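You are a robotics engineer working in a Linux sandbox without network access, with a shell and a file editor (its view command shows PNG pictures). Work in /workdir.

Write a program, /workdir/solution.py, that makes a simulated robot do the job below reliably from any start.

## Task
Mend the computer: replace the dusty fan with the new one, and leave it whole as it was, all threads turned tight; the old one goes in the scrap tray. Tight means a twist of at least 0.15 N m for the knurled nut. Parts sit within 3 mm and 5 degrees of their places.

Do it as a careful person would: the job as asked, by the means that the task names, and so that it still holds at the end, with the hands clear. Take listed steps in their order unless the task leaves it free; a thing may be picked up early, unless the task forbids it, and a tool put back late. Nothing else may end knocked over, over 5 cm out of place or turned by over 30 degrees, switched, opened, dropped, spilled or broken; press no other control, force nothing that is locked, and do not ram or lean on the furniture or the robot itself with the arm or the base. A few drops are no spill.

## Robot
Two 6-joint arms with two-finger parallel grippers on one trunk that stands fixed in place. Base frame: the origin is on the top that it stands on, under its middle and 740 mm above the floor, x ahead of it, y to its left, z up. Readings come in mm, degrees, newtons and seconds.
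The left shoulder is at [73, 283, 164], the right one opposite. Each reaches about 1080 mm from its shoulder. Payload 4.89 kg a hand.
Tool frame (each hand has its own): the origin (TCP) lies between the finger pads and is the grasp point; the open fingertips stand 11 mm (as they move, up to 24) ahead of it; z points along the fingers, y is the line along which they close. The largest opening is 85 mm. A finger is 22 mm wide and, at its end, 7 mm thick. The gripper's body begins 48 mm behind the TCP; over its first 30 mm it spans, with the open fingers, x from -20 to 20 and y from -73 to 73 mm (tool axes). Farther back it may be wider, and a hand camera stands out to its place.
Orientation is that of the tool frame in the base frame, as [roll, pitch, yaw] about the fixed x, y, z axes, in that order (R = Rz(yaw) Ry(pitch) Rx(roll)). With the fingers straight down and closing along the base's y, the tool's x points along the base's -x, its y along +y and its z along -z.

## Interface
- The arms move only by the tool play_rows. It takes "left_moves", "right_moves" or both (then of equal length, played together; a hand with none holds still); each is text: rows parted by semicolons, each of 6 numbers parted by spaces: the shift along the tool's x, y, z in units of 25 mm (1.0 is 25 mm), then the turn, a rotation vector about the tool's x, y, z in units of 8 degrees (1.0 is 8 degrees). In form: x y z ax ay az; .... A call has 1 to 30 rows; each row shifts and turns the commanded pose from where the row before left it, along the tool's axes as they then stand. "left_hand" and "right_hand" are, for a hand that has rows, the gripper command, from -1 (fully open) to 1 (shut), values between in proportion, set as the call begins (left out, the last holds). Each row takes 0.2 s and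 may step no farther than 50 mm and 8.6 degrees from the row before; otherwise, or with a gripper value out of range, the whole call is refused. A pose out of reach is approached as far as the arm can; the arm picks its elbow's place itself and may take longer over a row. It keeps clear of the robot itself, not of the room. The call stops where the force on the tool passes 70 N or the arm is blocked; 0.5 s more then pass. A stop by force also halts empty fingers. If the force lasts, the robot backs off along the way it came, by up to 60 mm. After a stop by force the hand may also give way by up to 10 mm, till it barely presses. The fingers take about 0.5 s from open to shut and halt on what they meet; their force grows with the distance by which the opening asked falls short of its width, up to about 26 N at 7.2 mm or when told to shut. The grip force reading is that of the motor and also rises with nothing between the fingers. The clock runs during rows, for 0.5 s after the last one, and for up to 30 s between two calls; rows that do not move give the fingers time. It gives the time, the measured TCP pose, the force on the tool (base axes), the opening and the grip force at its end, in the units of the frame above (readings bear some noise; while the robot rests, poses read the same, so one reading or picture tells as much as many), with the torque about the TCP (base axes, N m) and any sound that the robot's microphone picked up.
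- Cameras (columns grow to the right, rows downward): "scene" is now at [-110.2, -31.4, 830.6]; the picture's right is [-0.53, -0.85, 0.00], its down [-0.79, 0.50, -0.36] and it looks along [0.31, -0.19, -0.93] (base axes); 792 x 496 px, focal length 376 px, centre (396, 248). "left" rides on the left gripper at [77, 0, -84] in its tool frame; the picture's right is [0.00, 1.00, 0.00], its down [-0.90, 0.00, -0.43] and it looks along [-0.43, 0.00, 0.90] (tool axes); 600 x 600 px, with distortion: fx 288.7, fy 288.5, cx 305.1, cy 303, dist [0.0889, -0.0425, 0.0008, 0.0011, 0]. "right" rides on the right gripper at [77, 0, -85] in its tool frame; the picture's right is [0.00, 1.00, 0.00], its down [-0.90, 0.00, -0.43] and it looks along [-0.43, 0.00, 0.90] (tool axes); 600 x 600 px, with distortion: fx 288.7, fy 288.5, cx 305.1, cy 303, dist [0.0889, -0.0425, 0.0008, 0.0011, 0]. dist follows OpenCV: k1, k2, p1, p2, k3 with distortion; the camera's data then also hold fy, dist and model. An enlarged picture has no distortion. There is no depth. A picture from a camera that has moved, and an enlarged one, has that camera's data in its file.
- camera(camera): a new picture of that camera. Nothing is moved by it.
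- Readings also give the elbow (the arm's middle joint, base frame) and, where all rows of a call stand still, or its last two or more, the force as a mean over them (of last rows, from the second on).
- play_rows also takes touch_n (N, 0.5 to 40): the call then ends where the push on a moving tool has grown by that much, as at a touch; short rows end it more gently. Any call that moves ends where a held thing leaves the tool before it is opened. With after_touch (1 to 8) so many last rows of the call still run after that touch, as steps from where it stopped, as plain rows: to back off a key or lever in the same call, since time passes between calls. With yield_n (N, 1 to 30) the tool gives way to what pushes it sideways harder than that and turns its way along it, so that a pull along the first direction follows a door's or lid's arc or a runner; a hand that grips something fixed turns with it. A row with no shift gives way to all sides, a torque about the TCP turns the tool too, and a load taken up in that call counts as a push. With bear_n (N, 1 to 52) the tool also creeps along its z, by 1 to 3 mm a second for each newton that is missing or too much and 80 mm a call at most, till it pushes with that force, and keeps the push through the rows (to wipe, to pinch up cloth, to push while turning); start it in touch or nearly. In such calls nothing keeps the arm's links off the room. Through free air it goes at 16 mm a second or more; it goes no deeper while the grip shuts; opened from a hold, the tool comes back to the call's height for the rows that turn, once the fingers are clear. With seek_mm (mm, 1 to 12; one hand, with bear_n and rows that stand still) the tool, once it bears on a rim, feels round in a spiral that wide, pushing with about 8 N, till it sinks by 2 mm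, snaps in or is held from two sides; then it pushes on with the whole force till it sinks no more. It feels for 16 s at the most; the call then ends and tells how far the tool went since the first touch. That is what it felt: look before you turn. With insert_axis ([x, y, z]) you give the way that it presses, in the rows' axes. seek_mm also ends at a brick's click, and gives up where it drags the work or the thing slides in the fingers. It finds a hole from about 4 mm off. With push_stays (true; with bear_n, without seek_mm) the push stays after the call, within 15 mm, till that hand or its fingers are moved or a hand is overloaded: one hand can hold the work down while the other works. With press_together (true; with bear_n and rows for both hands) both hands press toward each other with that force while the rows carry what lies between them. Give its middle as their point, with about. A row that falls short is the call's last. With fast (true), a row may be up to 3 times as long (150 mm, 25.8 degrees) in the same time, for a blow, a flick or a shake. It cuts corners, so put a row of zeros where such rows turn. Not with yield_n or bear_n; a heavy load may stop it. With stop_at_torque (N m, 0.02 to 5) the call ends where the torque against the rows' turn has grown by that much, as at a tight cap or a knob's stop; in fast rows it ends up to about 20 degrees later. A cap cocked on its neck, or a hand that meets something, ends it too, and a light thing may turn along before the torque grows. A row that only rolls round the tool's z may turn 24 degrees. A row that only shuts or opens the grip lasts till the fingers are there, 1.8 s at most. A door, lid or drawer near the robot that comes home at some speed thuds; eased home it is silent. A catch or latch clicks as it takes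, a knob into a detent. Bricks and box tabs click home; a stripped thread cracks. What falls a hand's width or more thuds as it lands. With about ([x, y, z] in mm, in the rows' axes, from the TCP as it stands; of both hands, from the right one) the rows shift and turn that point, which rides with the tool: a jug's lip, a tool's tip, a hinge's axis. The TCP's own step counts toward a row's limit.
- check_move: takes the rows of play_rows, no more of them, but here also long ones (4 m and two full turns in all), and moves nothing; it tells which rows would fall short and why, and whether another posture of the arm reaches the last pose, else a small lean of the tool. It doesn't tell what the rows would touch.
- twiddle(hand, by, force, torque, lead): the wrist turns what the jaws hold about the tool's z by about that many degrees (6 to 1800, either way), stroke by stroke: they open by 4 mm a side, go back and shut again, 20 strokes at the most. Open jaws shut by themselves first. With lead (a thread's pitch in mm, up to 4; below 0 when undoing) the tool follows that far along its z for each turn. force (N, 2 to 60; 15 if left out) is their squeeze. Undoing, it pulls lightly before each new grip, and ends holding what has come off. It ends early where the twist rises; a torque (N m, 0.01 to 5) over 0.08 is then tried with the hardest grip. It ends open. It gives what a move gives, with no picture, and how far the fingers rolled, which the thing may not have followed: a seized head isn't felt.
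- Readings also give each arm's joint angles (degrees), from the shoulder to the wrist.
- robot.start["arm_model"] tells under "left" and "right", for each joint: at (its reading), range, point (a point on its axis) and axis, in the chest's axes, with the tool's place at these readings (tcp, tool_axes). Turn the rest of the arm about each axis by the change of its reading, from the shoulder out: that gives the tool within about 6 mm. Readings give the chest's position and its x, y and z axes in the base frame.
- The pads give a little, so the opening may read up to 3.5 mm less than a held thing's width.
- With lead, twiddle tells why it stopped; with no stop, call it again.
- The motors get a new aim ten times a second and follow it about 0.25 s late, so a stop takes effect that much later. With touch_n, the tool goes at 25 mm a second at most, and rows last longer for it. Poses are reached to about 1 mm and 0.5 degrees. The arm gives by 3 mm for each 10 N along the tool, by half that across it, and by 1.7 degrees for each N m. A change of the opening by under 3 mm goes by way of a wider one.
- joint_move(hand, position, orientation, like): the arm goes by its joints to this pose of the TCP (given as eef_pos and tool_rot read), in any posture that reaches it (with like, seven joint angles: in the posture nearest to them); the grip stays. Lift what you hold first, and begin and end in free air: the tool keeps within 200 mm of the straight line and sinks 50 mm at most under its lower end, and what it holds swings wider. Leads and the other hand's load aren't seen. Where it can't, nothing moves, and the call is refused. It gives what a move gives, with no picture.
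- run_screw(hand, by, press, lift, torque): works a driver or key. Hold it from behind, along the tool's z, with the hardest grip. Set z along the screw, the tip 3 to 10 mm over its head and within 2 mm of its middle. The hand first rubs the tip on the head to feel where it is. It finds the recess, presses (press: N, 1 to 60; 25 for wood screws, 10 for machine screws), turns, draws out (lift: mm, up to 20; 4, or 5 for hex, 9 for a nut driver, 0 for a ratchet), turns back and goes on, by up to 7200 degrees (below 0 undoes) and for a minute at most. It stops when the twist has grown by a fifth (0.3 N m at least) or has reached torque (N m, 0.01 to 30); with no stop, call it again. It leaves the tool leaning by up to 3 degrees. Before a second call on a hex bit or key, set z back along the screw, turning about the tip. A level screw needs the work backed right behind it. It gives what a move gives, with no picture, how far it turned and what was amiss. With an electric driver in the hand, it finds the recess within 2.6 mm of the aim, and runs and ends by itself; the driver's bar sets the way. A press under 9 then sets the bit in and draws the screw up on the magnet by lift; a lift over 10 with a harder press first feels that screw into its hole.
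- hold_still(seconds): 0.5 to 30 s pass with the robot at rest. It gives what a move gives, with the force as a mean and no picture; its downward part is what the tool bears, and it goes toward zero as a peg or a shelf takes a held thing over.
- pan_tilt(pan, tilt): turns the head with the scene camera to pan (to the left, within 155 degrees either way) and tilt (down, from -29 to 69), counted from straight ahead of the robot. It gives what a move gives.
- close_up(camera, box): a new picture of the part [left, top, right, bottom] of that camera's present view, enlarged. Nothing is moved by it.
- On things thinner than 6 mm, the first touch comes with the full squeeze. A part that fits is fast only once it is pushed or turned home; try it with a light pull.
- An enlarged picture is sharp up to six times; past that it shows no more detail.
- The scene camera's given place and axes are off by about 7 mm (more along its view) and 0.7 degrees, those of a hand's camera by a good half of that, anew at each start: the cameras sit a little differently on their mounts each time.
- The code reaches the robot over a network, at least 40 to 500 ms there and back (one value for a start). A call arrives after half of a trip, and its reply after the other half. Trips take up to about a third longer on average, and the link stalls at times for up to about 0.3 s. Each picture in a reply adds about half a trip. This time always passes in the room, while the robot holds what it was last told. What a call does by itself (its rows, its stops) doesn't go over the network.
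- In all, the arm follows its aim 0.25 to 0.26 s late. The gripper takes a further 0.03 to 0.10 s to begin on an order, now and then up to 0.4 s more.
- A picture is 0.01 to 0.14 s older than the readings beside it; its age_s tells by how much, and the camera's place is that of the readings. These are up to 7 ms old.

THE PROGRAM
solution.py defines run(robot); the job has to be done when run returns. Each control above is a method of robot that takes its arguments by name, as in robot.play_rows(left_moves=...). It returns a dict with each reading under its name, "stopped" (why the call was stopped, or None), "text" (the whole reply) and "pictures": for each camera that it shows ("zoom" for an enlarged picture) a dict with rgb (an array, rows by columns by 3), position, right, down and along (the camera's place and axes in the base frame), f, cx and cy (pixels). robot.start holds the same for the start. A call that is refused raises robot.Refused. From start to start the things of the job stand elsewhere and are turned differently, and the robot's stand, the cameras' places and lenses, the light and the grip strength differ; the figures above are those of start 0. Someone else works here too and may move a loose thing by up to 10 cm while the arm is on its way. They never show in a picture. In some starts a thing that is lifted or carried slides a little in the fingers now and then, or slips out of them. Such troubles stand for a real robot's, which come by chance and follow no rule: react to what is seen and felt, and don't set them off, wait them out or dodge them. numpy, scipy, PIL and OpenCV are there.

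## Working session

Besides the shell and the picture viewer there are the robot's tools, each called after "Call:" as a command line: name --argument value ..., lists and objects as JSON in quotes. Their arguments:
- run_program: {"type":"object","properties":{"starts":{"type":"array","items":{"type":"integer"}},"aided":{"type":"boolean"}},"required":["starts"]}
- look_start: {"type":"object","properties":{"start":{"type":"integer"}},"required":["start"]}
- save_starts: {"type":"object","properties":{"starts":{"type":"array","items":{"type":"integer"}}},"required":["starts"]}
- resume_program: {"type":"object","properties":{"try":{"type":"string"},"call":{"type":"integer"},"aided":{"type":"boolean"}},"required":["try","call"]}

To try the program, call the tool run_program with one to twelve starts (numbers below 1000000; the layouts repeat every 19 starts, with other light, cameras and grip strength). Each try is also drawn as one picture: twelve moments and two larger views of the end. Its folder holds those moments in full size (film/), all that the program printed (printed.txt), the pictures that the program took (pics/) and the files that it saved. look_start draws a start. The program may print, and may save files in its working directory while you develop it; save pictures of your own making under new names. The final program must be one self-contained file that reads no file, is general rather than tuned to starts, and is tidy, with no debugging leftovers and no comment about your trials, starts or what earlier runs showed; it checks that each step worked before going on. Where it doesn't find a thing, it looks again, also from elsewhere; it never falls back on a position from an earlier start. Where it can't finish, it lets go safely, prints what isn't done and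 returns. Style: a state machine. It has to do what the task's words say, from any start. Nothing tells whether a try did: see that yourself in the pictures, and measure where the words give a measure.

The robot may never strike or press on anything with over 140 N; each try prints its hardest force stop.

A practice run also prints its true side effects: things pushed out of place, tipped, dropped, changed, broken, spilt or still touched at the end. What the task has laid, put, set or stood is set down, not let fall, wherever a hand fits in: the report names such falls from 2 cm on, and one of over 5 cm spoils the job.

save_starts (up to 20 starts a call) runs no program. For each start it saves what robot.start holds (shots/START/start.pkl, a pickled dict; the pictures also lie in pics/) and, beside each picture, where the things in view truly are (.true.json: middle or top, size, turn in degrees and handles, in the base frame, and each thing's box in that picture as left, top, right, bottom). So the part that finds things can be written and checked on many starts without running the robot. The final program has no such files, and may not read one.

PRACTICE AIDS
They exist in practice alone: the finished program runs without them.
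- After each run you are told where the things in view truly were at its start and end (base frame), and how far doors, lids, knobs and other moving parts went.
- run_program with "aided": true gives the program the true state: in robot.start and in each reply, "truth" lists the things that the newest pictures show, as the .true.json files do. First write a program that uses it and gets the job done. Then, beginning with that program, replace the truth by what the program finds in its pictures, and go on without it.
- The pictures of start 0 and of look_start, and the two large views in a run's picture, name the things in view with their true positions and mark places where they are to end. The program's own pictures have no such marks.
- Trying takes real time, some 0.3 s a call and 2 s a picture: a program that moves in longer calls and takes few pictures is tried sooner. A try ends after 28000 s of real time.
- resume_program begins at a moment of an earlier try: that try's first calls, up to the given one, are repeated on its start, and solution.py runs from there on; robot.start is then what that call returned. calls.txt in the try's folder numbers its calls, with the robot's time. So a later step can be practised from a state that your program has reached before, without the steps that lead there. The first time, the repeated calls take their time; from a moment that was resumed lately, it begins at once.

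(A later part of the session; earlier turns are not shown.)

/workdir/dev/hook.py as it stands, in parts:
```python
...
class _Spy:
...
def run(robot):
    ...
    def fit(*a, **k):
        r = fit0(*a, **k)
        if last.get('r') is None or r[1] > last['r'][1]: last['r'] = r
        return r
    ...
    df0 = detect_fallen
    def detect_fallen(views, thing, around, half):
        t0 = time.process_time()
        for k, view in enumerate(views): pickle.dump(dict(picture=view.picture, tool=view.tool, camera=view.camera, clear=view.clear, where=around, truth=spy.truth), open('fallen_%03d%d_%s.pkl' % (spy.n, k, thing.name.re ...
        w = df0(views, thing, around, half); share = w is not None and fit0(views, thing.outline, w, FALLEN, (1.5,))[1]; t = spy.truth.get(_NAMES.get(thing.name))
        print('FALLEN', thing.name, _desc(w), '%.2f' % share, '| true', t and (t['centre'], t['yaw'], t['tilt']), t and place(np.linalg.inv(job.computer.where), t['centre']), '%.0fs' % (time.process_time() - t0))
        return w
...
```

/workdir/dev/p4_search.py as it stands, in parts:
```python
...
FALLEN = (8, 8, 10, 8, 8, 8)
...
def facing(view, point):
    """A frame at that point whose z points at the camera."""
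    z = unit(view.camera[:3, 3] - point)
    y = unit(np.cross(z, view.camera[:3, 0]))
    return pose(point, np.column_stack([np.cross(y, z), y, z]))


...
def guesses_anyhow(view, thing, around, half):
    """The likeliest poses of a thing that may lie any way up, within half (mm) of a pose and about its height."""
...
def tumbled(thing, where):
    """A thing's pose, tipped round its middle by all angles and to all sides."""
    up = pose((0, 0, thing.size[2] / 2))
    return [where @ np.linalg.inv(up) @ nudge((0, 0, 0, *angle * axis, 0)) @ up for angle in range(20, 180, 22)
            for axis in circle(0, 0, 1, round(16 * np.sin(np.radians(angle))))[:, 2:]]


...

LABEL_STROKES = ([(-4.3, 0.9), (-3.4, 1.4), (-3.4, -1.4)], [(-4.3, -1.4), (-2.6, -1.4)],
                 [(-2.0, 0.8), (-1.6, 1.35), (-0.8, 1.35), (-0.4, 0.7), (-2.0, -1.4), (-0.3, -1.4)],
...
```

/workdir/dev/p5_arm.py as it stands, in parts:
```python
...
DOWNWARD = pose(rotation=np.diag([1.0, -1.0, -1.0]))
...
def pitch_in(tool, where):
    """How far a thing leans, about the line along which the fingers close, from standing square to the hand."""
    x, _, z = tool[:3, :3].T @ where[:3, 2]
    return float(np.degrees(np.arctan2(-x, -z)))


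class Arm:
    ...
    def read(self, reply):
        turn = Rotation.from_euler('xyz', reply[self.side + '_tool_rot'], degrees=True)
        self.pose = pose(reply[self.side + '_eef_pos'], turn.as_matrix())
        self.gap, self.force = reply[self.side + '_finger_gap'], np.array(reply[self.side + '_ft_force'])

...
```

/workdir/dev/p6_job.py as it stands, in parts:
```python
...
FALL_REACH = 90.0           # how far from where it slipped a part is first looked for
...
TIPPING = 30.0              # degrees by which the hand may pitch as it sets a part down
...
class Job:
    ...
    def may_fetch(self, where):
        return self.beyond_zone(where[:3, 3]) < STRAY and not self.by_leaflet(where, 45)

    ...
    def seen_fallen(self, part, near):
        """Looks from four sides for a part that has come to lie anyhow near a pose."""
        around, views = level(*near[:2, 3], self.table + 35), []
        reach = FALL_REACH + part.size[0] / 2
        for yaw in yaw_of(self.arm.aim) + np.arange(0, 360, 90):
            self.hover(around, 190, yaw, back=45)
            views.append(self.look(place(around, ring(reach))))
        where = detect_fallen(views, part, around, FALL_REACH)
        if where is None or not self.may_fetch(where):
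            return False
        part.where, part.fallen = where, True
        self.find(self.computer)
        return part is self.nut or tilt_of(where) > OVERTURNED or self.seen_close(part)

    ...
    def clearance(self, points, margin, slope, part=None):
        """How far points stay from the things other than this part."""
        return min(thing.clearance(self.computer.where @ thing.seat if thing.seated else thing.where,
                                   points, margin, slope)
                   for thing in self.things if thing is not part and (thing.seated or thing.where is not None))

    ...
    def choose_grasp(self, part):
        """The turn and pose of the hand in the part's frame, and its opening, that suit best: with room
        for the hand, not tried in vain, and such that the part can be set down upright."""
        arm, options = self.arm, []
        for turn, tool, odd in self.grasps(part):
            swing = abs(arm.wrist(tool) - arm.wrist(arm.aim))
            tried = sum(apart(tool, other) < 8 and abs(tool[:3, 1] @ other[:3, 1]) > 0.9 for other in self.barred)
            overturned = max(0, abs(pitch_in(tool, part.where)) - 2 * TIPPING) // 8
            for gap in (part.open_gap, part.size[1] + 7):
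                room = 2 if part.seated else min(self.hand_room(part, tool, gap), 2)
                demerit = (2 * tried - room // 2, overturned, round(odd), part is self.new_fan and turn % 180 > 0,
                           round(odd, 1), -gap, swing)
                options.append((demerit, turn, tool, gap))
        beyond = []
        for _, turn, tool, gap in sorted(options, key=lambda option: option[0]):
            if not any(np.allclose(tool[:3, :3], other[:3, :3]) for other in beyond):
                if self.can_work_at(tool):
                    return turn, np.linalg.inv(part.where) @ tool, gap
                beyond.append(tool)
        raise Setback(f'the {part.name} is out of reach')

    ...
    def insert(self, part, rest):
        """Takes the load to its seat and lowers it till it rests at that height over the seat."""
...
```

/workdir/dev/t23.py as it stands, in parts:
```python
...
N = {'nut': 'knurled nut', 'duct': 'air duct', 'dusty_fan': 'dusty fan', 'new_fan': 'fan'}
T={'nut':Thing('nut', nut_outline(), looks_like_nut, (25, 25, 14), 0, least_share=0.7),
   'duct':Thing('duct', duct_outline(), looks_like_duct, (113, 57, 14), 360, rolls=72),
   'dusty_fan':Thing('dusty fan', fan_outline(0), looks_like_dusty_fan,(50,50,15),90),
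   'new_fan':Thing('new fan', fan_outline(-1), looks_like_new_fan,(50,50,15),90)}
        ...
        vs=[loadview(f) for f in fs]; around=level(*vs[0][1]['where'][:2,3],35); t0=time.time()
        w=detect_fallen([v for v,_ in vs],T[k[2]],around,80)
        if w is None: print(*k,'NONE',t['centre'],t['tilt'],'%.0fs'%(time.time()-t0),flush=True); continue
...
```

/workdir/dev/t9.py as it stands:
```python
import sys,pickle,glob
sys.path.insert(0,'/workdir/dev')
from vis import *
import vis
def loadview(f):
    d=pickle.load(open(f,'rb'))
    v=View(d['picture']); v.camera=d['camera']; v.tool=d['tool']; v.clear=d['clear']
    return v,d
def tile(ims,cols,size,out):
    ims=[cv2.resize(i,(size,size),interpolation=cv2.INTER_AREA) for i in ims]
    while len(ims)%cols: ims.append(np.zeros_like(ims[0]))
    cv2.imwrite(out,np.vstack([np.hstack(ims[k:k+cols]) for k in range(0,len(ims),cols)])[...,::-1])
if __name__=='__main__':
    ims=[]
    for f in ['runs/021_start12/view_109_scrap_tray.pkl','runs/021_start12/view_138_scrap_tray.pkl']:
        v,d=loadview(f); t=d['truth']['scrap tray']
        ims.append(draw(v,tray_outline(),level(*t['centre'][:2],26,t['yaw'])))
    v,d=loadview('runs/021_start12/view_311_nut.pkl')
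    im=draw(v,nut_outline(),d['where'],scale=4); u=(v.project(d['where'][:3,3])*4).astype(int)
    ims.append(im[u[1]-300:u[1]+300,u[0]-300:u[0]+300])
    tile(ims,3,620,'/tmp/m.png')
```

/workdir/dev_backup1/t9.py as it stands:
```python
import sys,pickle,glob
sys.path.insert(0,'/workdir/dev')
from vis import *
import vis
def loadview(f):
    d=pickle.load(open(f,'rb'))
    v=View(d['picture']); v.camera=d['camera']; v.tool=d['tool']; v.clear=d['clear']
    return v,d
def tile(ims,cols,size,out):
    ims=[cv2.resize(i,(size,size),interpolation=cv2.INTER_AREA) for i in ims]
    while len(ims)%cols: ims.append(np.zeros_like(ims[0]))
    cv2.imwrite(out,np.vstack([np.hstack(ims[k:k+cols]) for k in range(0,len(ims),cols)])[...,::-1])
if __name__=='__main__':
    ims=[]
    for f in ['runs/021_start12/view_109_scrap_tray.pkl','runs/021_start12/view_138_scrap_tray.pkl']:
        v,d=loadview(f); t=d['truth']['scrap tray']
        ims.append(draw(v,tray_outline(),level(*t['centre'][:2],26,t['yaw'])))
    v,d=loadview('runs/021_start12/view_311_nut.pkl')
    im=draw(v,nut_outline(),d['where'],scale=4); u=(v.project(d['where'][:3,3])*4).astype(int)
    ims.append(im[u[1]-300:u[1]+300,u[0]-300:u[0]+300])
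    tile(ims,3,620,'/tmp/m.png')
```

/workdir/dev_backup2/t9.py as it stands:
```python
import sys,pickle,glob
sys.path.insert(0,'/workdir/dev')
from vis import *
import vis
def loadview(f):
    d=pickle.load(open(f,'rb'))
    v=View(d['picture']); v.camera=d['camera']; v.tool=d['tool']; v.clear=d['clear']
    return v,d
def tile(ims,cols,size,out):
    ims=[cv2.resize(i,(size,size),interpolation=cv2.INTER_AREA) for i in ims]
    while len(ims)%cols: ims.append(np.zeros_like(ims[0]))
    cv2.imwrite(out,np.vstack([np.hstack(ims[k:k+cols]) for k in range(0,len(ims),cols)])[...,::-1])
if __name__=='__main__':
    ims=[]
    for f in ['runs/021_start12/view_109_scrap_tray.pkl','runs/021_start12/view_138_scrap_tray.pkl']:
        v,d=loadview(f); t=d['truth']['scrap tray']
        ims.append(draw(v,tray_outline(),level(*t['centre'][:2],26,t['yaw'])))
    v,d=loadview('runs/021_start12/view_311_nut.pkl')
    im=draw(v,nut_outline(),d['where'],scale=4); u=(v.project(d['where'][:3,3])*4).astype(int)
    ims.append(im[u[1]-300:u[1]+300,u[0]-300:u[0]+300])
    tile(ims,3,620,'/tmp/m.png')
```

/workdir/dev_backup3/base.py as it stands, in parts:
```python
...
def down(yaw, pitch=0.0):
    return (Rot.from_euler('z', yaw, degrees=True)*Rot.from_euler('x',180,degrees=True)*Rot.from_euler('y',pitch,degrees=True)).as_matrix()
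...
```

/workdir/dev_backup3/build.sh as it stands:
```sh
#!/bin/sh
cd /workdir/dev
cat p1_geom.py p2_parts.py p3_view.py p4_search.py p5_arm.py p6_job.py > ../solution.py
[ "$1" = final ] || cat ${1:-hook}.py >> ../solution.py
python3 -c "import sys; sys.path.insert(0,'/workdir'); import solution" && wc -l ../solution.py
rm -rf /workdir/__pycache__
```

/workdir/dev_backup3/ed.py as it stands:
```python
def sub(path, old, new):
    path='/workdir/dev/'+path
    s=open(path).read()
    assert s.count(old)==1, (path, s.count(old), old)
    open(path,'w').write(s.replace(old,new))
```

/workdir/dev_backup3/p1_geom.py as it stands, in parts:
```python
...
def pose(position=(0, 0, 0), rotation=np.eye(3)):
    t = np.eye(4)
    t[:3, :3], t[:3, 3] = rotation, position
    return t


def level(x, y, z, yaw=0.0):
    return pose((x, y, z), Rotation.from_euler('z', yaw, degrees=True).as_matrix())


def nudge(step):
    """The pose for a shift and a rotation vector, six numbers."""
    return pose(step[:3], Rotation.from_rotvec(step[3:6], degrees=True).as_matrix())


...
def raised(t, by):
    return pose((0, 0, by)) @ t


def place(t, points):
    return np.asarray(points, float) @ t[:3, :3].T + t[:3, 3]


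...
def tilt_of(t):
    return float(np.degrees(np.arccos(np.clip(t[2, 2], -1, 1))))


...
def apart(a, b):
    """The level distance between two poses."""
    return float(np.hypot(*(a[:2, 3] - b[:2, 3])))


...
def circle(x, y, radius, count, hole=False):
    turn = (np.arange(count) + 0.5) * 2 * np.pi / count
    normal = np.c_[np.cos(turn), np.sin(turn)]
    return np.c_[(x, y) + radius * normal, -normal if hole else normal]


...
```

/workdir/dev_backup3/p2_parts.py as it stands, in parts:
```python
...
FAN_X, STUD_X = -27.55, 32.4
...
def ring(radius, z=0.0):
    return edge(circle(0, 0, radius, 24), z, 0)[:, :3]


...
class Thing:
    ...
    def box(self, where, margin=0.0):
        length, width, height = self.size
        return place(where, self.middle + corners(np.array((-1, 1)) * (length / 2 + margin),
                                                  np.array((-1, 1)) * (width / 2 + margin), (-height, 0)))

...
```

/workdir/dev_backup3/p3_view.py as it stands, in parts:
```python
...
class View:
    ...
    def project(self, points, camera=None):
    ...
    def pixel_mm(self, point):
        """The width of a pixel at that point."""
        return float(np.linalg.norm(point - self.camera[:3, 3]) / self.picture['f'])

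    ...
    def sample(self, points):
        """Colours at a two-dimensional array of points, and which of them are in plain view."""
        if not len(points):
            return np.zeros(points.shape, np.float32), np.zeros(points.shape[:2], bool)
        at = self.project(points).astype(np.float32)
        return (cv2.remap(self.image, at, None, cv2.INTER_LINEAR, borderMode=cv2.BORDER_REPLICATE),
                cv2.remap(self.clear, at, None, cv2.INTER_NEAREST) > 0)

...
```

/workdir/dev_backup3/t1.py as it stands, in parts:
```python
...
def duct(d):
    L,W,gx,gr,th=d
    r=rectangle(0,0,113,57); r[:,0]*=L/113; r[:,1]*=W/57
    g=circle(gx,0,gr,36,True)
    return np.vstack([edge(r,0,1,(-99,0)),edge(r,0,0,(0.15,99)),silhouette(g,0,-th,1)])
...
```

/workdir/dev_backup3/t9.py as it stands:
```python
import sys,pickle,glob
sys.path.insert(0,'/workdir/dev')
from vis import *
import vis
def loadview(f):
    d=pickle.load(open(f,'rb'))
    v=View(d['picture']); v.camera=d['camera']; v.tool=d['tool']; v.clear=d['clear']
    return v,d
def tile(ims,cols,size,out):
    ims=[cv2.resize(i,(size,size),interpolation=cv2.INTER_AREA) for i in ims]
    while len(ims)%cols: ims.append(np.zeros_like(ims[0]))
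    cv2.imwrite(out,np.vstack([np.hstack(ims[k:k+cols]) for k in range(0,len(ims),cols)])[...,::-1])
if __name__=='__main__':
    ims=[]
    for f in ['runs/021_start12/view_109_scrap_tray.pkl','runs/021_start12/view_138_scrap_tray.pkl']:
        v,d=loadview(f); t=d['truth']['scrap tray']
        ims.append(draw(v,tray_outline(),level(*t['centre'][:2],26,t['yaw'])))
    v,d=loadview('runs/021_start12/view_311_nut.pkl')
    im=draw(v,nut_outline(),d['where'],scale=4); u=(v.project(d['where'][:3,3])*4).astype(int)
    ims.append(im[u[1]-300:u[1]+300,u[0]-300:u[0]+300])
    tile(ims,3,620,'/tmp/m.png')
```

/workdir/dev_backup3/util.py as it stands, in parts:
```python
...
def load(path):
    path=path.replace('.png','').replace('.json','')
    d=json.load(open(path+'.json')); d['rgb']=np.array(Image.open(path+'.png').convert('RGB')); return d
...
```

View /tmp/m.png

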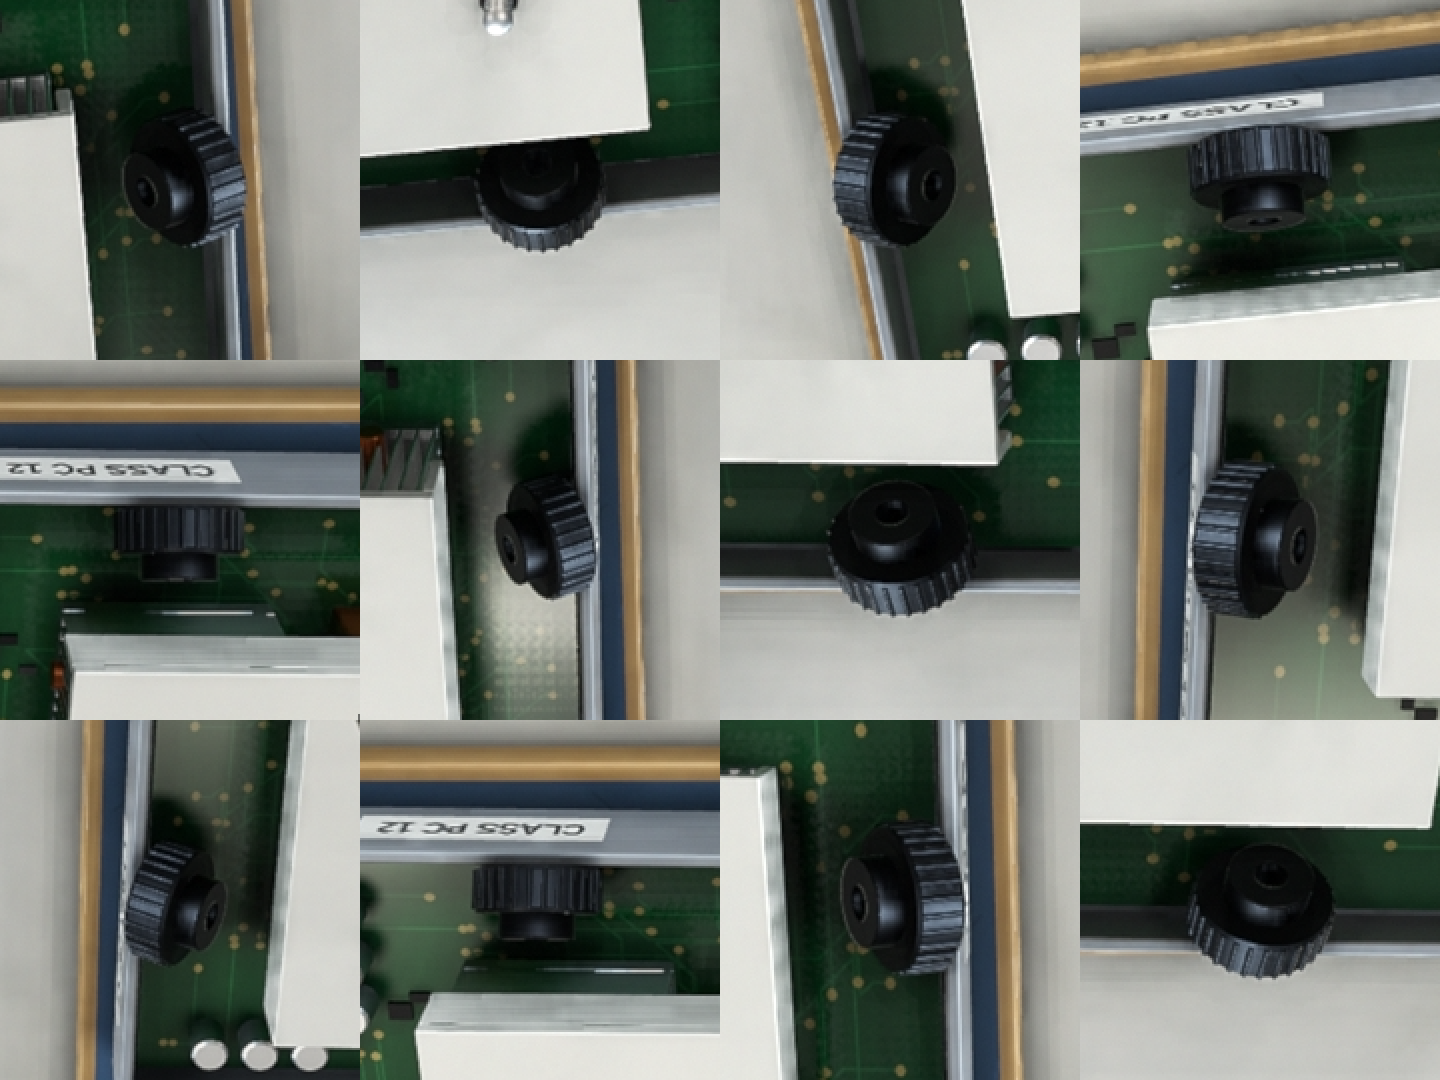

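```bash
cd /workdir; cat > dev/t34.py <<'EOF'
import os, sys; sys.path.insert(0,'/workdir/dev')
from t23 import *
def truepose(vs,th,t):
    best=[]
    for az in range(0,360,15):
        R=Rotation.from_rotvec(t['tilt']*np.array([np.cos(np.radians(az)),np.sin(np.radians(az)),0]),degrees=True).as_matrix()
        g=pose(t['centre'],R)@level(0,0,th.size[2]/2)
        w,sh,n=fit(vs,th.outline,g,(1,1,1,2,2,2),(2,1.5))
        best.append((w,sh,n))
        if t['tilt']<2 or t['tilt']>178: break
    return max(best,key=lambda r:r[1])
def allcases(sel,every=False):
    g=collections.OrderedDict()
    for f in sorted(glob.glob('runs/*/fallen_*nut.pkl')):
        m=re.match(r'runs/(.*)/fallen_(\d{3,4})(\d)_(.*).pkl',f)
        if m: g.setdefault((m[1],m[2],m[4]),[]).append(f)
    seen=collections.Counter()
    for k,fs in g.items():
        if len(fs)<4 or not re.search(sel,' '.join(k)): continue
        d=pickle.load(open(fs[0],'rb')); t=d['truth'].get(N[k[2]])
        if np.abs(d['where'][:2,3]-t['centre'][:2]).max()>80: continue
        key=(k[0],*(round(x/10) for x in t['centre']),round(t['tilt']/10))
        seen[key]+=1
        if seen[key]<=(3 if every else 1): yield k,fs,t
if __name__=='__main__':
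    th=T['nut']
    for k,fs,t in allcases(sys.argv[1],True):
        if not 45<t['tilt']<170: continue
        L=[loadview(f) for f in fs]; vs=[v for v,_ in L]
        w,sh,n=truepose(vs,th,t)
        out=[]
        for v in vs[:2]:
            gs=guesses_anyhow(v,th,L[0][1]['where'],90); c=v.project(np.array(t['centre'],float))
            near=[(i,round(np.degrees(np.arccos(min(1,g[:3,2]@w[:3,2]))))) for i,g in enumerate(gs) if np.linalg.norm(v.project(place(g,(0,0,-7)))-c)*v.pixel_mm(w[:3,3])<5]
            out.append(near[:4])
        print(*k[:2],t['tilt'],'share %.2f n %d'%(sh,n),'off %.1f'%np.linalg.norm(place(w,(0,0,-7))-t['centre']),[int(th.looks_right(v,w)) for v in vs],['%.2f'%fit([v],th.outline,w,FALLEN,(2,.8))[1] for v in vs],out,flush=True)
EOF
(OMP_NUM_THREADS=1 python3 dev/t34.py "032_start111|031_start100" > /tmp/a.txt &  OMP_NUM_THREADS=1 python3 dev/t34.py "032_start10[46]|029_start102" > /tmp/b.txt; wait); cat /tmp/a.txt /tmp/b.txt
```

```text
031_start100 122 121 share 0.89 n 358 off 0.3 [1, 1, 1, 1] ['0.71', '0.77', '0.76', '0.67'] [[(0, 130), (1, 113), (2, 93), (3, 134)], [(0, 171), (1, 10), (2, 153), (3, 167)]]
031_start100 143 119 share 0.83 n 335 off 0.8 [0, 1, 1, 1] ['0.65', '0.63', '0.89', '0.79'] [[], []]
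031_start100 163 119 share 0.85 n 331 off 0.7 [1, 0, 1, 1] ['0.79', '0.83', '0.61', '0.86'] [[(3, 128), (7, 106), (9, 114), (10, 34)], []]
031_start100 181 119 share 0.85 n 332 off 1.2 [1, 0, 1, 1] ['0.62', '0.58', '0.73', '0.90'] [[(23, 38), (31, 29)], []]
032_start111 162 57 share 0.90 n 321 off 0.9 [1, 1, 1, 1] ['0.86', '0.78', '0.79', '0.82'] [[(0, 0), (2, 160), (15, 19), (18, 44)], []]
032_start111 314 122 share 0.86 n 354 off 0.5 [0, 1, 0, 1] ['0.76', '0.72', '0.70', '0.89'] [[(16, 116)], [(5, 167), (13, 144), (15, 169), (16, 33)]]
032_start111 343 122 share 0.90 n 348 off 0.4 [1, 0, 1, 0] ['0.85', '0.70', '0.89', '0.76'] [[(24, 95), (29, 35), (33, 96)], [(0, 132), (1, 115), (4, 142), (6, 142)]]
032_start111 352 122 share 0.86 n 348 off 0.8 [1, 1, 0, 1] ['0.85', '0.75', '0.78', '0.86'] [[(11, 113), (14, 112), (16, 113), (17, 114)], [(7, 93), (12, 112), (13, 93), (14, 121)]]
029_start102 384 121 share 0.92 n 356 off 0.6 [1, 1, 1, 1] ['0.88', '0.83', '0.70', '0.65'] [[(0, 43), (1, 19), (2, 114), (3, 97)], [(0, 8), (1, 11), (2, 171), (4, 166)]]
029_start102 404 121 share 0.85 n 340 off 0.5 [1, 1, 1, 0] ['0.67', '0.87', '0.78', '0.43'] [[], [(0, 142), (1, 164), (2, 167), (3, 147)]]
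029_start102 424 121 share 0.85 n 341 off 0.4 [1, 1, 1, 1] ['0.77', '0.56', '0.71', '0.92'] [[(0, 35), (6, 110), (11, 119), (16, 35)], []]
029_start102 448 90 share 0.71 n 329 off 0.4 [1, 1, 1, 1] ['0.62', '0.42', '0.51', '0.66'] [[], []]
029_start102 473 90 share 0.65 n 305 off 0.2 [1, 1, 1, 0] ['0.55', '0.76', '0.60', '0.33'] [[], [(20, 115), (22, 65), (23, 94), (25, 129)]]
029_start102 524 90 share 0.69 n 285 off 0.9 [1, 1, 1, 1] ['0.74', '0.61', '0.33', '0.79'] [[], []]
032_start104 406 90 share 0.71 n 285 off 1.2 [1, 1, 1, 1] ['0.76', '0.66', '0.82', '0.62'] [[(0, 73), (1, 73), (2, 91), (3, 109)], [(0, 61), (1, 73), (2, 60), (3, 43)]]
032_start104 435 90 share 0.65 n 307 off 0.9 [1, 1, 1, 1] ['0.74', '0.79', '0.86', '0.69'] [[(0, 135), (1, 126), (6, 97), (7, 80)], [(1, 28), (3, 28), (5, 91), (6, 72)]]
032_start104 443 90 share 0.76 n 300 off 1.3 [1, 1, 1, 1] ['0.80', '0.75', '0.78', '0.65'] [[(0, 85), (1, 107), (2, 85), (3, 42)], [(0, 103), (1, 84), (2, 84), (3, 121)]]
032_start104 486 90 share 0.85 n 313 off 0.7 [1, 1, 1, 1] ['0.76', '0.82', '0.90', '0.76'] [[(0, 70), (1, 89), (2, 97), (3, 74)], [(0, 91), (2, 79), (4, 89), (6, 90)]]
032_start104 507 90 share 0.86 n 311 off 0.5 [1, 1, 1, 1] ['0.77', '0.53', '0.88', '0.82'] [[(0, 73), (1, 73), (2, 91), (3, 91)], [(0, 97), (1, 83), (2, 91), (3, 117)]]
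032_start106 145 90 share 0.89 n 244 off 0.4 [1, 1, 1, 1] ['0.72', '0.93', '0.51', '0.77'] [[], []]
032_start106 174 90 share 0.83 n 322 off 0.3 [1, 1, 1, 1] ['0.76', '0.78', '0.85', '0.79'] [[(0, 164), (1, 53), (2, 161), (3, 35)], [(3, 104), (4, 113), (8, 136), (9, 114)]]
032_start106 198 90 share 0.85 n 273 off 0.9 [1, 1, 1, 1] ['0.82', '0.79', '0.79', '0.93'] [[(0, 139), (1, 118), (2, 139), (4, 20)], [(0, 99), (1, 115), (2, 79), (3, 81)]]
032_start106 217 90 share 0.88 n 322 off 0.7 [1, 1, 1, 1] ['0.90', '0.63', '0.74', '0.82'] [[(0, 13), (1, 13), (2, 32), (3, 32)], [(0, 39), (2, 118), (3, 32), (6, 91)]]
```

```bash
cd /workdir/dev; python3 - <<'EOF'
from ed import sub
s=open('p4_search.py').read()
a=s.index('def detect_fallen'); b=s.index('LABEL_STROKES =')
s=s[:a]+'''def detect_fallen(views, thing, around, half, has_room):
    """From pictures taken from several sides: the pose of a thing that may lie any way up, or None."""
    def fitted(seen_in, guesses, reaches):
        for guess in guesses:
            where, share, in_view = fit(seen_in, thing.outline, guess, FALLEN, reaches)
            if any(thing.looks_right(view, where) for view in views) and (len(seen_in) == 1 or has_room(where)):
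                yield share * min(1, in_view / 60) ** 0.5, where

    def ranked(results):
        return sorted(results, key=lambda result: -result[0])

    results, places = [(0, around)], []
    for view in views:
        singles = ranked(fitted([view], guesses_anyhow(view, thing, around, half), (4.0, 2.0, 0.8)))[:6]
        results = ranked([*results, *fitted(views, [where for _, where in singles], (6.0, 3.0, 1.5))])
        if results[0][0] > 0.88:
            return results[0][1]
    for merit, where in results:
        if merit > 0.5 and len(places) < 3 and all(apart(where, other) > thing.size[0] for other in places):
            places.append(where)
            results = ranked([*results, *fitted(views, tumbled(thing, where), (6.0, 3.0, 1.5))])
    return results[0][1] if results[0][0] > 0.72 else None


'''+s[b:]
open('p4_search.py','w').write(s)
f='p6_job.py'
sub(f,'''        where = detect_fallen(views, part, around, FALL_REACH)
        if where is None or not self.may_fetch(where):
            return False
''','''
        def has_room(where):
            over_duct = self.duct.clearance(self.computer.where, part.box(where).mean(0, keepdims=True), 0, 10)
            return self.may_fetch(where) and not (part is self.nut and self.duct.seated and over_duct < 2.5)

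        where = detect_fallen(views, part, around, FALL_REACH, has_room)
        if where is None:
            return False
''')
sub(f,"overturned = max(0, abs(pitch_in(tool, part.where)) - 2 * TIPPING) // 8","overturned = max(0, abs(pitch_in(tool, part.where)) - TIPPING - 60) // 8")
f='hook.py'
sub(f,"def detect_fallen(views, thing, around, half):","def detect_fallen(views, thing, around, half, has_room):")
sub(f,"w = df0(views, thing, around, half);","w = df0(views, thing, around, half, has_room);")
sub('t23.py',"T[k[2]],around,80)","T[k[2]],around,80,lambda w:True)")
EOF
./build.sh; cat > t35.py <<'EOF'
import os, sys; sys.path.insert(0,'/workdir/dev')
from t34 import *
th=T['nut']
for k,fs,t in [c for c in allcases(sys.argv[3],True) if 30<c[2]['tilt']<170][int(sys.argv[1])::int(sys.argv[2])]:
    L=[loadview(f) for f in fs]; vs=[v for v,_ in L]; du=L[0][1]['truth']['air duct']; t0=time.time()
    comp=level(*du['centre'][:2],53,du['yaw'])
    room=lambda w: du['centre'][2]<44 or T['duct'].clearance(comp,th.box(w).mean(0,keepdims=True),0,10)>2.5
    w=detect_fallen(vs,th,L[0][1]['where'],90,room)
    if w is None: print(*k[:2],'NONE',t['centre'],t['tilt'],'%.0fs'%(time.time()-t0),flush=True); continue
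    c=place(w,(0,0,-7)); sh=fit(vs,th.outline,w,FALLEN,(1.5,))[1]
    ok=np.linalg.norm(c-t['centre'])<3 and abs(tilt_of(w)-t['tilt'])<8
    print(*k[:2],'ok ' if ok else 'BAD',c-t['centre'],'tilt %.0f/%d share %.2f'%(tilt_of(w),t['tilt'],sh),'%.0fs'%(time.time()-t0),flush=True)
EOF
cd ..; (OMP_NUM_THREADS=1 python3 dev/t35.py 0 2 "032_start1(11|04|06)|031_start100|029_start102" > /tmp/a.txt &  OMP_NUM_THREADS=1 python3 dev/t35.py 1 2 "032_start1(11|04|06)|031_start100|029_start102" > /tmp/b.txt; wait); sort /tmp/a.txt /tmp/b.txt
```

```text
1706 ../solution.py
029_start102 384 ok  [ 0.4 -0.1  0.6] tilt 122/121 share 0.90 14s
029_start102 404 ok  [0.5 0.1 0.7] tilt 122/121 share 0.84 49s
029_start102 424 ok  [ 0.5 -0.1  1. ] tilt 123/121 share 0.84 47s
029_start102 448 BAD [-39.8  56.6  24.8] tilt 154/90 share 0.75 57s
029_start102 473 BAD [-41.3  56.1  22.8] tilt 149/90 share 0.81 29s
029_start102 524 BAD [-42.   59.2  23.9] tilt 114/90 share 0.76 38s
031_start100 122 ok  [-0.3  0.  -0.1] tilt 124/121 share 0.88 48s
031_start100 143 ok  [ 0.6 -0.4 -0.1] tilt 120/119 share 0.82 47s
031_start100 163 ok  [ 0.3 -0.6 -0.1] tilt 120/119 share 0.83 55s
031_start100 181 BAD [-36.6  55.   22.4] tilt 107/119 share 0.76 44s
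032_start104 406 NONE [490.0, 130.0, 13.0] 90 32s
032_start104 435 NONE [490.0, 130.0, 13.0] 90 38s
032_start104 443 ok  [-1.2 -0.5 -0.3] tilt 92/90 share 0.78 41s
032_start104 486 ok  [ 0.7 -0.2 -0.3] tilt 87/90 share 0.86 38s
032_start104 507 ok  [ 0.5  0.4 -0.2] tilt 90/90 share 0.87 36s
032_start106 122 ok  [ 0.3  0.4 -0.4] tilt 38/42 share 0.86 56s
032_start106 145 BAD [-5.1 -5.5 -3.3] tilt 140/90 share 0.72 39s
032_start106 174 ok  [-0.1  0.2  0.4] tilt 95/90 share 0.85 49s
032_start106 198 ok  [-0.2  0.5 -0.8] tilt 93/90 share 0.89 11s
032_start106 217 ok  [-0.2 -0.2 -0.7] tilt 90/90 share 0.89 16s
032_start111 162 ok  [-0.3 -0.1 -0.9] tilt 54/57 share 0.90 6s
032_start111 314 BAD [47.7 60.6 21.3] tilt 158/122 share 0.76 36s
032_start111 343 BAD [-11.3   8.8 -34.7] tilt 75/122 share 0.78 60s
032_start111 352 BAD [45.8 61.4 22.5] tilt 153/122 share 0.76 45s
```

```bash
cd /workdir; cat > dev/t36.py <<'EOF'
import os, sys; sys.path.insert(0,'/workdir/dev')
from t34 import *
th=T['nut']
def stats(vs,c):
    out=[]
    for v in vs:
        f=facing(v,np.array(c,float)); rgb,cl=v.sample(place(f,np.r_[ring(2),ring(4),ring(6)])[None]); 
        if not cl.any(): out.append('   -      '); continue
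        m=np.median(rgb[cl],0); w=np.percentile(v.image.mean(2),95)
        out.append('%3.0f,%3.0f,%3.0f/%3.0f'%(*m,w))
    return ' | '.join(out)
for k,fs,t in allcases(''):
    L=[loadview(f) for f in fs]; vs=[v for v,_ in L]; du=L[0][1]['truth']['air duct']
    comp=level(*du['centre'][:2],53,du['yaw'])
    extra=''
    if du['centre'][2]==46 and np.hypot(*(np.array(t['centre'][:2])-du['centre'][:2]))<60: extra='   HUB '+stats(vs[:2],place(comp,(FAN_X-3,0,2)))
    print(k[0][1:3],k[0][-3:],k[1],'%3d'%t['tilt'],stats(vs,t['centre']),extra)
EOF
OMP_NUM_THREADS=1 python3 dev/t36.py | awk 'NR%2==0' | head -50
```

```text
28 120 349 180  42, 44, 48/194 |  29, 30, 33/206 |  27, 29, 32/181 |  25, 28, 31/179 
28 120 426   0  47, 50, 55/192 |  27, 29, 32/188 |  24, 26, 29/183 |  32, 35, 39/195 
28 121 351 180  44, 47, 51/200 |  28, 30, 31/196 |  31, 34, 37/190 |  25, 29, 32/190 
28 121 429   0  30, 33, 36/201 |  51, 56, 58/196 |  27, 30, 31/197 |  28, 31, 34/199 
29 100 116   0  66, 63, 60/247 |  34, 34, 34/229 |  43, 45, 49/252 |  33, 32, 32/229 
29 102 384 121   9,  9,  8/187 |  15, 14, 14/215 |   9,  9, 10/205 |  14, 14, 14/205    HUB  93, 83, 66/187 | 121,106, 85/215
29 103 428  90  19, 20, 22/181 |   7, 10, 13/183 |  25, 26, 27/185 |  23, 23, 24/173 
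29 103 476  90  22, 21, 22/184 |  30, 31, 32/201 |  29, 33, 34/180 |  26, 27, 27/178 
29 103 525   0  34, 34, 33/184 |  30, 31, 31/176 |  25, 27, 29/184 |  42, 42, 42/180 
29 112 403   0  29, 31, 33/241 |  73, 71, 70/255 |  37, 36, 35/245 |  41, 41, 41/237 
29 117 285  90  27, 30, 32/221 |  27, 30, 34/225 |  29, 31, 33/221 |  16, 17, 17/213 
29 126 097   0  25, 28, 29/164 |  25, 27, 30/178 |  53, 55, 56/188 |  27, 28, 29/197 
31 100 122 121  11, 11, 10/218 |  15, 14, 13/219 |  12, 14, 14/241 |  18, 19, 19/240    HUB 109,101, 80/218 | 125,115, 96/219
31 100 210  28  24, 25, 26/231 |  29, 32, 34/226 |  85, 93,103/247 |  24, 25, 25/240 
31 101 447  20  30, 34, 38/216 |  24, 27, 30/221 |  25, 29, 33/199 |  21, 24, 28/205    HUB  89,109,153/216 |  88,111,159/221
31 102 121  90  26, 25, 25/208 |  27, 27, 28/195 |  19, 19, 18/200 |  26, 25, 26/190    HUB 117,101, 76/208 |  99, 87, 70/195
31 108 106   0  27, 28, 28/195 |  17, 18, 19/205 |  46, 46, 45/205 |  22, 22, 22/201    HUB  84, 78, 63/195 | 108,100, 82/205
32 104 108   0  34, 35, 38/224 |  29, 31, 35/200 |  47, 46, 47/191 |  29, 29, 30/215 
32 104 199   0  57, 57, 57/227 |  27, 26, 27/199 |  29, 30, 32/193 |  32, 35, 39/207    HUB 139,129,117/227 | 115,105, 83/199
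32 104 291   0  50, 50, 50/198 |  28, 28, 29/193 |  32, 32, 34/195 |  26, 27, 30/194    HUB 122,113, 98/198 | 119,108, 92/193
32 104 381 180  44, 45, 47/210 |  31, 31, 32/212 |  32, 33, 36/216 |  35, 34, 37/226 
32 104 486  90  26, 25, 26/193 |  29, 30, 33/184 |  34, 34, 38/184 |  29, 29, 29/183 
32 104 528   0  31, 31, 31/198 |  43, 42, 42/201 |  36, 36, 38/196 |  39, 40, 41/189 
32 106 145  90  27, 30, 32/213 |  26, 30, 32/225 |  27, 30, 31/226 |  17, 21, 20/219 
32 106 217  90  28, 31, 31/186 |  26, 29, 31/192 |  20, 21, 22/182 |  27, 29, 30/191 
32 106 265   0  48, 51, 52/182 |  22, 24, 24/181 |  30, 33, 34/186 |  28, 32, 34/194 
32 106 325   0  34, 37, 39/210 |  19, 22, 24/216 |  46, 49, 50/229 |  27, 29, 29/218 
32 106 415   0  32, 35, 36/206 |  33, 35, 35/196 |  33, 36, 37/208 |  26, 30, 32/219    HUB 110,107, 89/206 | 106,103, 85/196
32 106 514   0  38, 41, 41/233 |  31, 34, 35/200 |  38, 44, 47/225 |  36, 39, 41/211 
32 108 179 180  27, 26, 26/176 |  35, 35, 35/197 |  27, 27, 29/187 |  44, 44, 44/200 
32 108 252  90  25, 26, 27/205 |  26, 26, 27/213 |  25, 25, 26/210 |  13, 13, 15/215 
32 108 354   0  43, 43, 43/165 |  27, 27, 27/189 |  31, 31, 31/178 |  27, 28, 30/184 
32 108 405  90  23, 23, 23/199 |  24, 25, 25/175 |  28, 30, 32/181 |  27, 27, 27/175 
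32 108 498  90  26, 27, 29/180 |  22, 22, 22/196 |  28, 29, 30/187 |  34, 35, 37/187 
32 108 592 180  25, 25, 27/196 |  27, 28, 30/222 |  34, 37, 37/207 |  29, 29, 29/210 
32 108 691 180  38, 38, 38/172 |  24, 23, 23/178 |  33, 33, 32/172 |  22, 23, 24/180 
32 108 808  90  22, 22, 22/194 |  27, 28, 29/194 |  28, 29, 30/179 |  28, 29, 29/184 
32 111 120   0  23, 25, 27/204 |  24, 26, 28/220 |  56, 57, 59/218 |  21, 22, 24/199    HUB  88, 83, 68/204 | 109,103, 88/220
32 111 191   0  50, 51, 53/179 |  29, 30, 32/194 |  32, 34, 36/199 |  29, 32, 35/196 
32 111 268  17  35, 39, 44/219 |  29, 30, 32/223 |  31, 32, 34/202 |  25, 26, 29/192 
32 111 661   0  27, 28, 30/185 |  29, 32, 35/198 |  63, 64, 67/220 |  31, 32, 33/196 
32 111 735   0  24, 24, 26/213 |  34, 36, 38/224 |  19, 20, 22/203 |  52, 52, 54/216 
```

```bash
cd /workdir; cat > dev/t37.py <<'EOF'
import os, sys; sys.path.insert(0,'/workdir/dev')
from t34 import *
from copy import copy
from scipy.optimize import minimize
th=T['nut']
NUT_BODY = np.r_[ring(12.25, -0.5), ring(12.25, -8)], np.r_[ring(7.4, -8), ring(7.4, -14)]
def blackness(view):
    bright, black = view.image.max(2), copy(view)
    doubt = np.maximum(bright / np.percentile(view.image, 95), np.ptp(view.image, axis=2) / (bright + 10))
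    black.image = (view.clear * np.clip((TH - doubt) / 0.08, -1, 1)).astype(np.float32)
    return black
TH=float(os.environ.get('TH',0.34))
def black_places(blacks, around, half, count=3):
    step, heights = 2, np.arange(-30, 50, 4)
    scores = []
    for z in heights:
        plan = np.mean([b.plan(raised(around, z), half + 16, step)[0] for b in blacks], axis=0)
        scores.append((cv2.GaussianBlur(plan, (0, 0), 5 / step) - 0.7 * cv2.GaussianBlur(plan, (0, 0), 12 / step))[8:-8, 8:-8])
    best, height = np.max(scores, axis=0), heights[np.argmax(scores, axis=0)]
    for _ in range(count):
        v, u = np.unravel_index(best.argmax(), best.shape)
        yield best[v, u], around @ pose((u * step - half, v * step - half, height[v, u] + 5))
        cv2.circle(best, (int(u), int(v)), 12, -9, -1)
def cover(blacks, where):
    total = 0
    for view in blacks:
        pixel, middle = view.pixel_mm(where[:3, 3]), view.project(place(where, (0, 0, -7)))
        half = int(18 / pixel)
        mask = np.zeros((2 * half + 1,) * 2, np.uint8)
        for body in NUT_BODY:
            cv2.fillConvexPoly(mask, cv2.convexHull((16 * (view.project(place(where, body)) - middle + half)).astype(np.int32)), 1, shift=4)
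        total += (mask * cv2.getRectSubPix(view.image, mask.shape, tuple(middle.tolist()))).sum() * pixel ** 2
    return total / len(blacks) / 450
if __name__=='__main__':
  ims=[]
  for k,fs,t in allcases(sys.argv[1],True):
    L=[loadview(f) for f in fs]; vs=[v for v,_ in L]; bl=[blackness(v) for v in vs]
    P=list(black_places(bl,L[0][1]['where'],90))
    d=[np.linalg.norm(place(p,(0,0,-7))-t['centre']) for _,p in P]; i=int(np.argmin(d))
    if i or d[i]>6 or len(sys.argv)>2: print(*k[:2],t['tilt'],i,place(P[i][1],(0,0,-7))-t['centre'],['%.2f'%s for s,_ in P],flush=True)
    if len(sys.argv)>2:
        for v in bl:
            u=v.project(np.array(t['centre'],float)).round().astype(int); r=110
            im=np.pad((v.image*127+128).astype(np.uint8),r); ims.append(np.dstack([im[u[1]:u[1]+2*r,u[0]:u[0]+2*r]]*3))
  if ims: tile(ims,8,200,'/tmp/m.png')
EOF
OMP_NUM_THREADS=1 python3 dev/t37.py ""; echo; OMP_NUM_THREADS=1 python3 dev/t37.py "032_start111 (314|343|162)|031_start100 (181|210)|029_start102 (448|473)|032_start106 145|032_start104 406|032_start108 252" 1
```

```text
029_start100 138 0 0 [ 2.2 -1.9  7.1] ['0.78', '0.55', '0.46']
029_start102 448 90 0 [-1.3  1.4  6.9] ['0.78', '0.60', '0.56']
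029_start102 473 90 0 [-2.   1.2 10.9] ['0.78', '0.57', '0.56']
029_start102 524 90 0 [-1.6  2.4  6.9] ['0.78', '0.59', '0.53']
029_start117 351 90 0 [-0.8  0.1  8.3] ['0.87', '0.53', '0.46']
031_start100 210 28 0 [-6.3  0.5  0.8] ['0.75', '0.54', '0.50']
031_start101 096 0 0 [0.3 0.3 7.6] ['0.88', '0.54', '0.52']
031_start101 150 0 0 [0.1 0.2 7.6] ['0.88', '0.74', '0.50']
031_start101 168 0 0 [ 0.  -0.2  7.6] ['0.85', '0.73', '0.49']
031_start102 121 90 0 [ 0.3  0.6 -6.9] ['0.86', '0.57', '0.55']
031_start108 106 0 0 [-0.   0.1  6.3] ['0.87', '0.55', '0.55']
031_start108 158 0 0 [0.4 0.  6.3] ['0.86', '0.55', '0.53']
031_start108 177 0 0 [0.1 0.  6.3] ['0.85', '0.56', '0.55']
032_start104 334 0 0 [ 1.3 -0.6  6.5] ['0.77', '0.51', '0.45']
032_start106 145 90 0 [ 0.1 -1.   6.4] ['0.74', '0.53', '0.51']
032_start108 281 90 0 [-0.1 -0.8 -8.3] ['0.72', '0.54', '0.52']
032_start111 314 122 0 [-0.3 -6.1  0.3] ['0.75', '0.71', '0.50']
032_start111 343 122 2 [-0.3 -4.1 -3.7] ['0.78', '0.77', '0.76']

029_start102 448 90 0 [-1.3  1.4  6.9] ['0.78', '0.60', '0.56']
029_start102 473 90 0 [-2.   1.2 10.9] ['0.78', '0.57', '0.56']
031_start100 181 119 0 [ 0.3 -1.  -4.2] ['0.87', '0.59', '0.56']
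031_start100 210 28 0 [-6.3  0.5  0.8] ['0.75', '0.54', '0.50']
032_start104 406 90 0 [ 1.   1.2 -5.5] ['0.93', '0.00', '-0.00']
032_start106 145 90 0 [ 0.1 -1.   6.4] ['0.74', '0.53', '0.51']
032_start108 252 90 0 [-0.1 -0.8 -0.3] ['0.77', '0.41', '0.39']
032_start111 162 57 0 [ 1.8  0.8 -1.7] ['0.82', '0.78', '0.77']
032_start111 314 122 0 [-0.3 -6.1  0.3] ['0.75', '0.71', '0.50']
032_start111 343 122 2 [-0.3 -4.1 -3.7] ['0.78', '0.77', '0.76']
```

View /tmp/m.png

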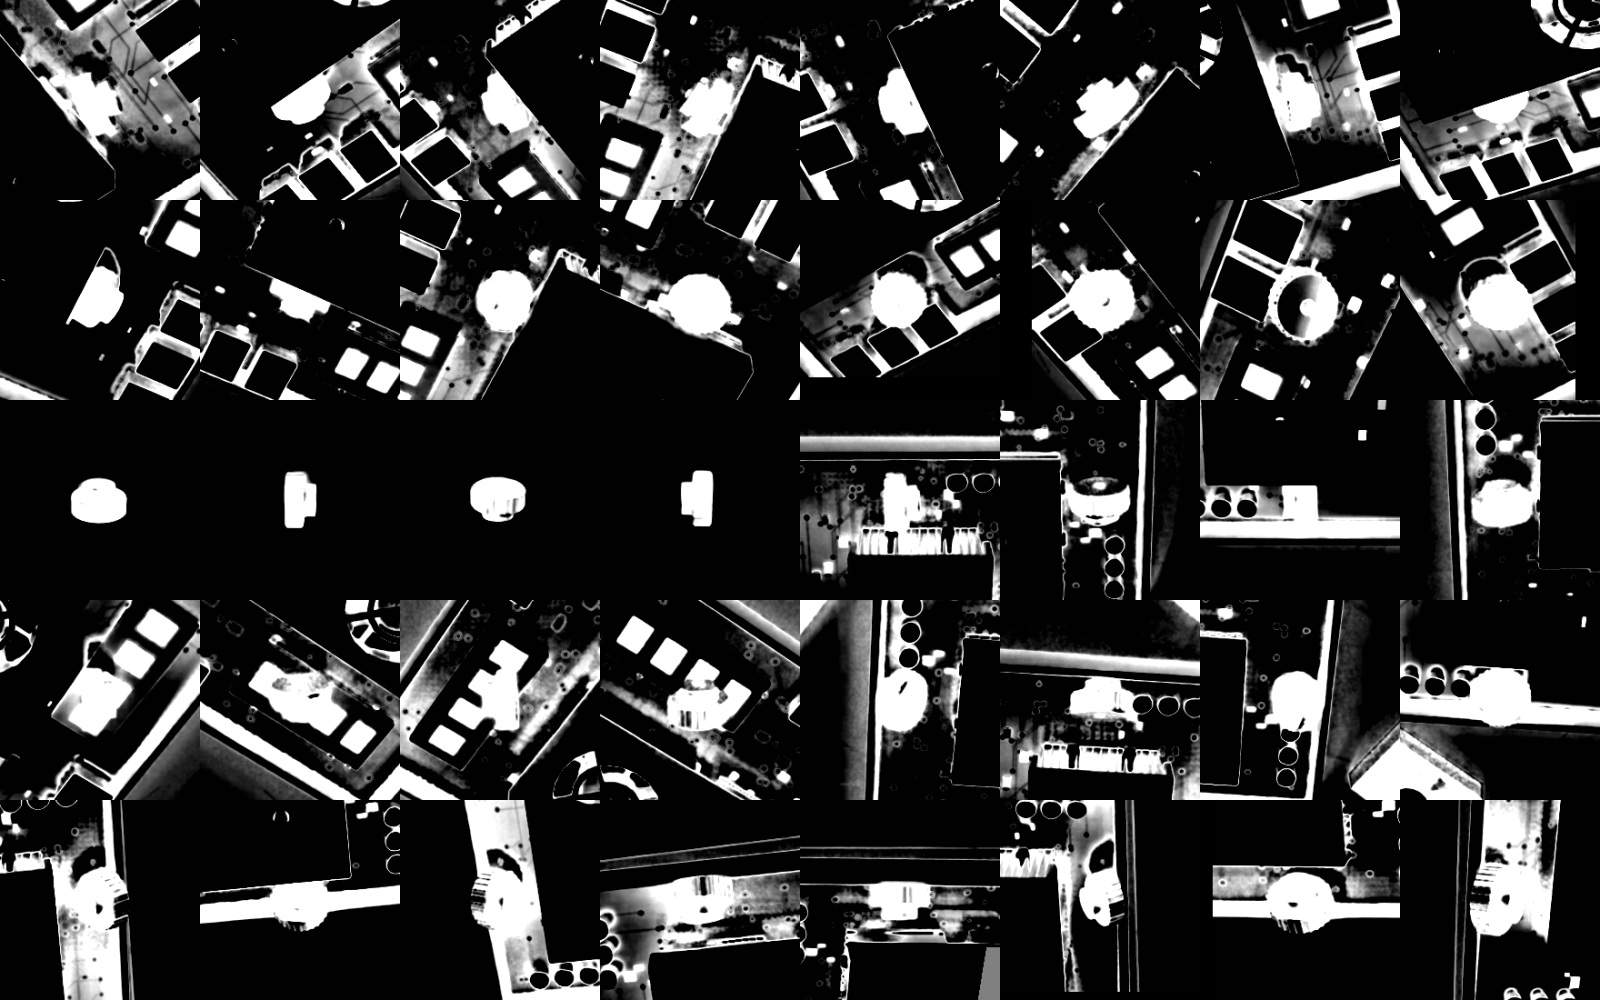

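```bash
cd /workdir; cat > dev/t38.py <<'EOF'
import os, sys; sys.path.insert(0,'/workdir/dev')
from t37 import *
up=pose((0,0,7)); down=pose((0,0,-7))
def polish(bl,w,n=120):
    at=lambda x: w@down@nudge((*x[:3],4*x[3],4*x[4],0))@up
    r=minimize(lambda x:-cover(bl,at(x)),np.zeros(5),method='Nelder-Mead',options=dict(initial_simplex=np.r_[np.zeros((1,5)),3*np.eye(5)],maxfev=n))
    return at(r.x)
out={}
for k,fs,t in list(allcases(sys.argv[3],True))[int(sys.argv[1])::int(sys.argv[2])]:
    if t['tilt']<10 and int(k[1])%3: continue
    L=[loadview(f) for f in fs]; vs=[v for v,_ in L]; bl=[blackness(v) for v in vs]; t0=time.time()
    R=[]
    for i,(s,p) in enumerate(black_places(bl,L[0][1]['where'],90)):
        if s<0.45: continue
        for j,g in enumerate([p,p@down@DOWNWARD@up]+tumbled(th,p)[::3]):
            q=polish(bl,g)
            w,sh,n=fit(vs,th.outline,q,(3,3,3,6,6,6),(2.5,1.5))
            R.append((i,s,q,cover(bl,q),fit(vs,th.outline,q,np.full(6,1e-3),(1.5,))[1],w,cover(bl,w),sh,n))
    out[k]=(t,R); print(k,'%.0fs'%(time.time()-t0),flush=True)
pickle.dump(out,open('/tmp/r%s.pkl'%sys.argv[1],'wb'))
EOF
(OMP_NUM_THREADS=1 timeout 560 python3 dev/t38.py 0 2 "03[12]_|029_start102" > /tmp/a.txt &  OMP_NUM_THREADS=1 timeout 560 python3 dev/t38.py 1 2 "03[12]_|029_start102" > /tmp/b.txt; wait); wc -l /tmp/a.txt /tmp/b.txt; tail -3 /tmp/a.txt; ls -la /tmp/r?.pkl
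```

```text
0 /tmp/a.txt
0 /tmp/b.txt
0 totalTraceback (most recent call last):
  File "/workdir/dev/t38.py", line 15, in <module>
    for j,g in enumerate([p,p@down@DOWNWARD@up]+tumbled(th,p)[::3]):
                                   ^^^^^^^^
NameError: name 'DOWNWARD' is not defined
Traceback (most recent call last):
  File "/workdir/dev/t38.py", line 15, in <module>
    for j,g in enumerate([p,p@down@DOWNWARD@up]+tumbled(th,p)[::3]):
                                   ^^^^^^^^
NameError: name 'DOWNWARD' is not defined
ls: cannot access '/tmp/r?.pkl': No such file or directory
```

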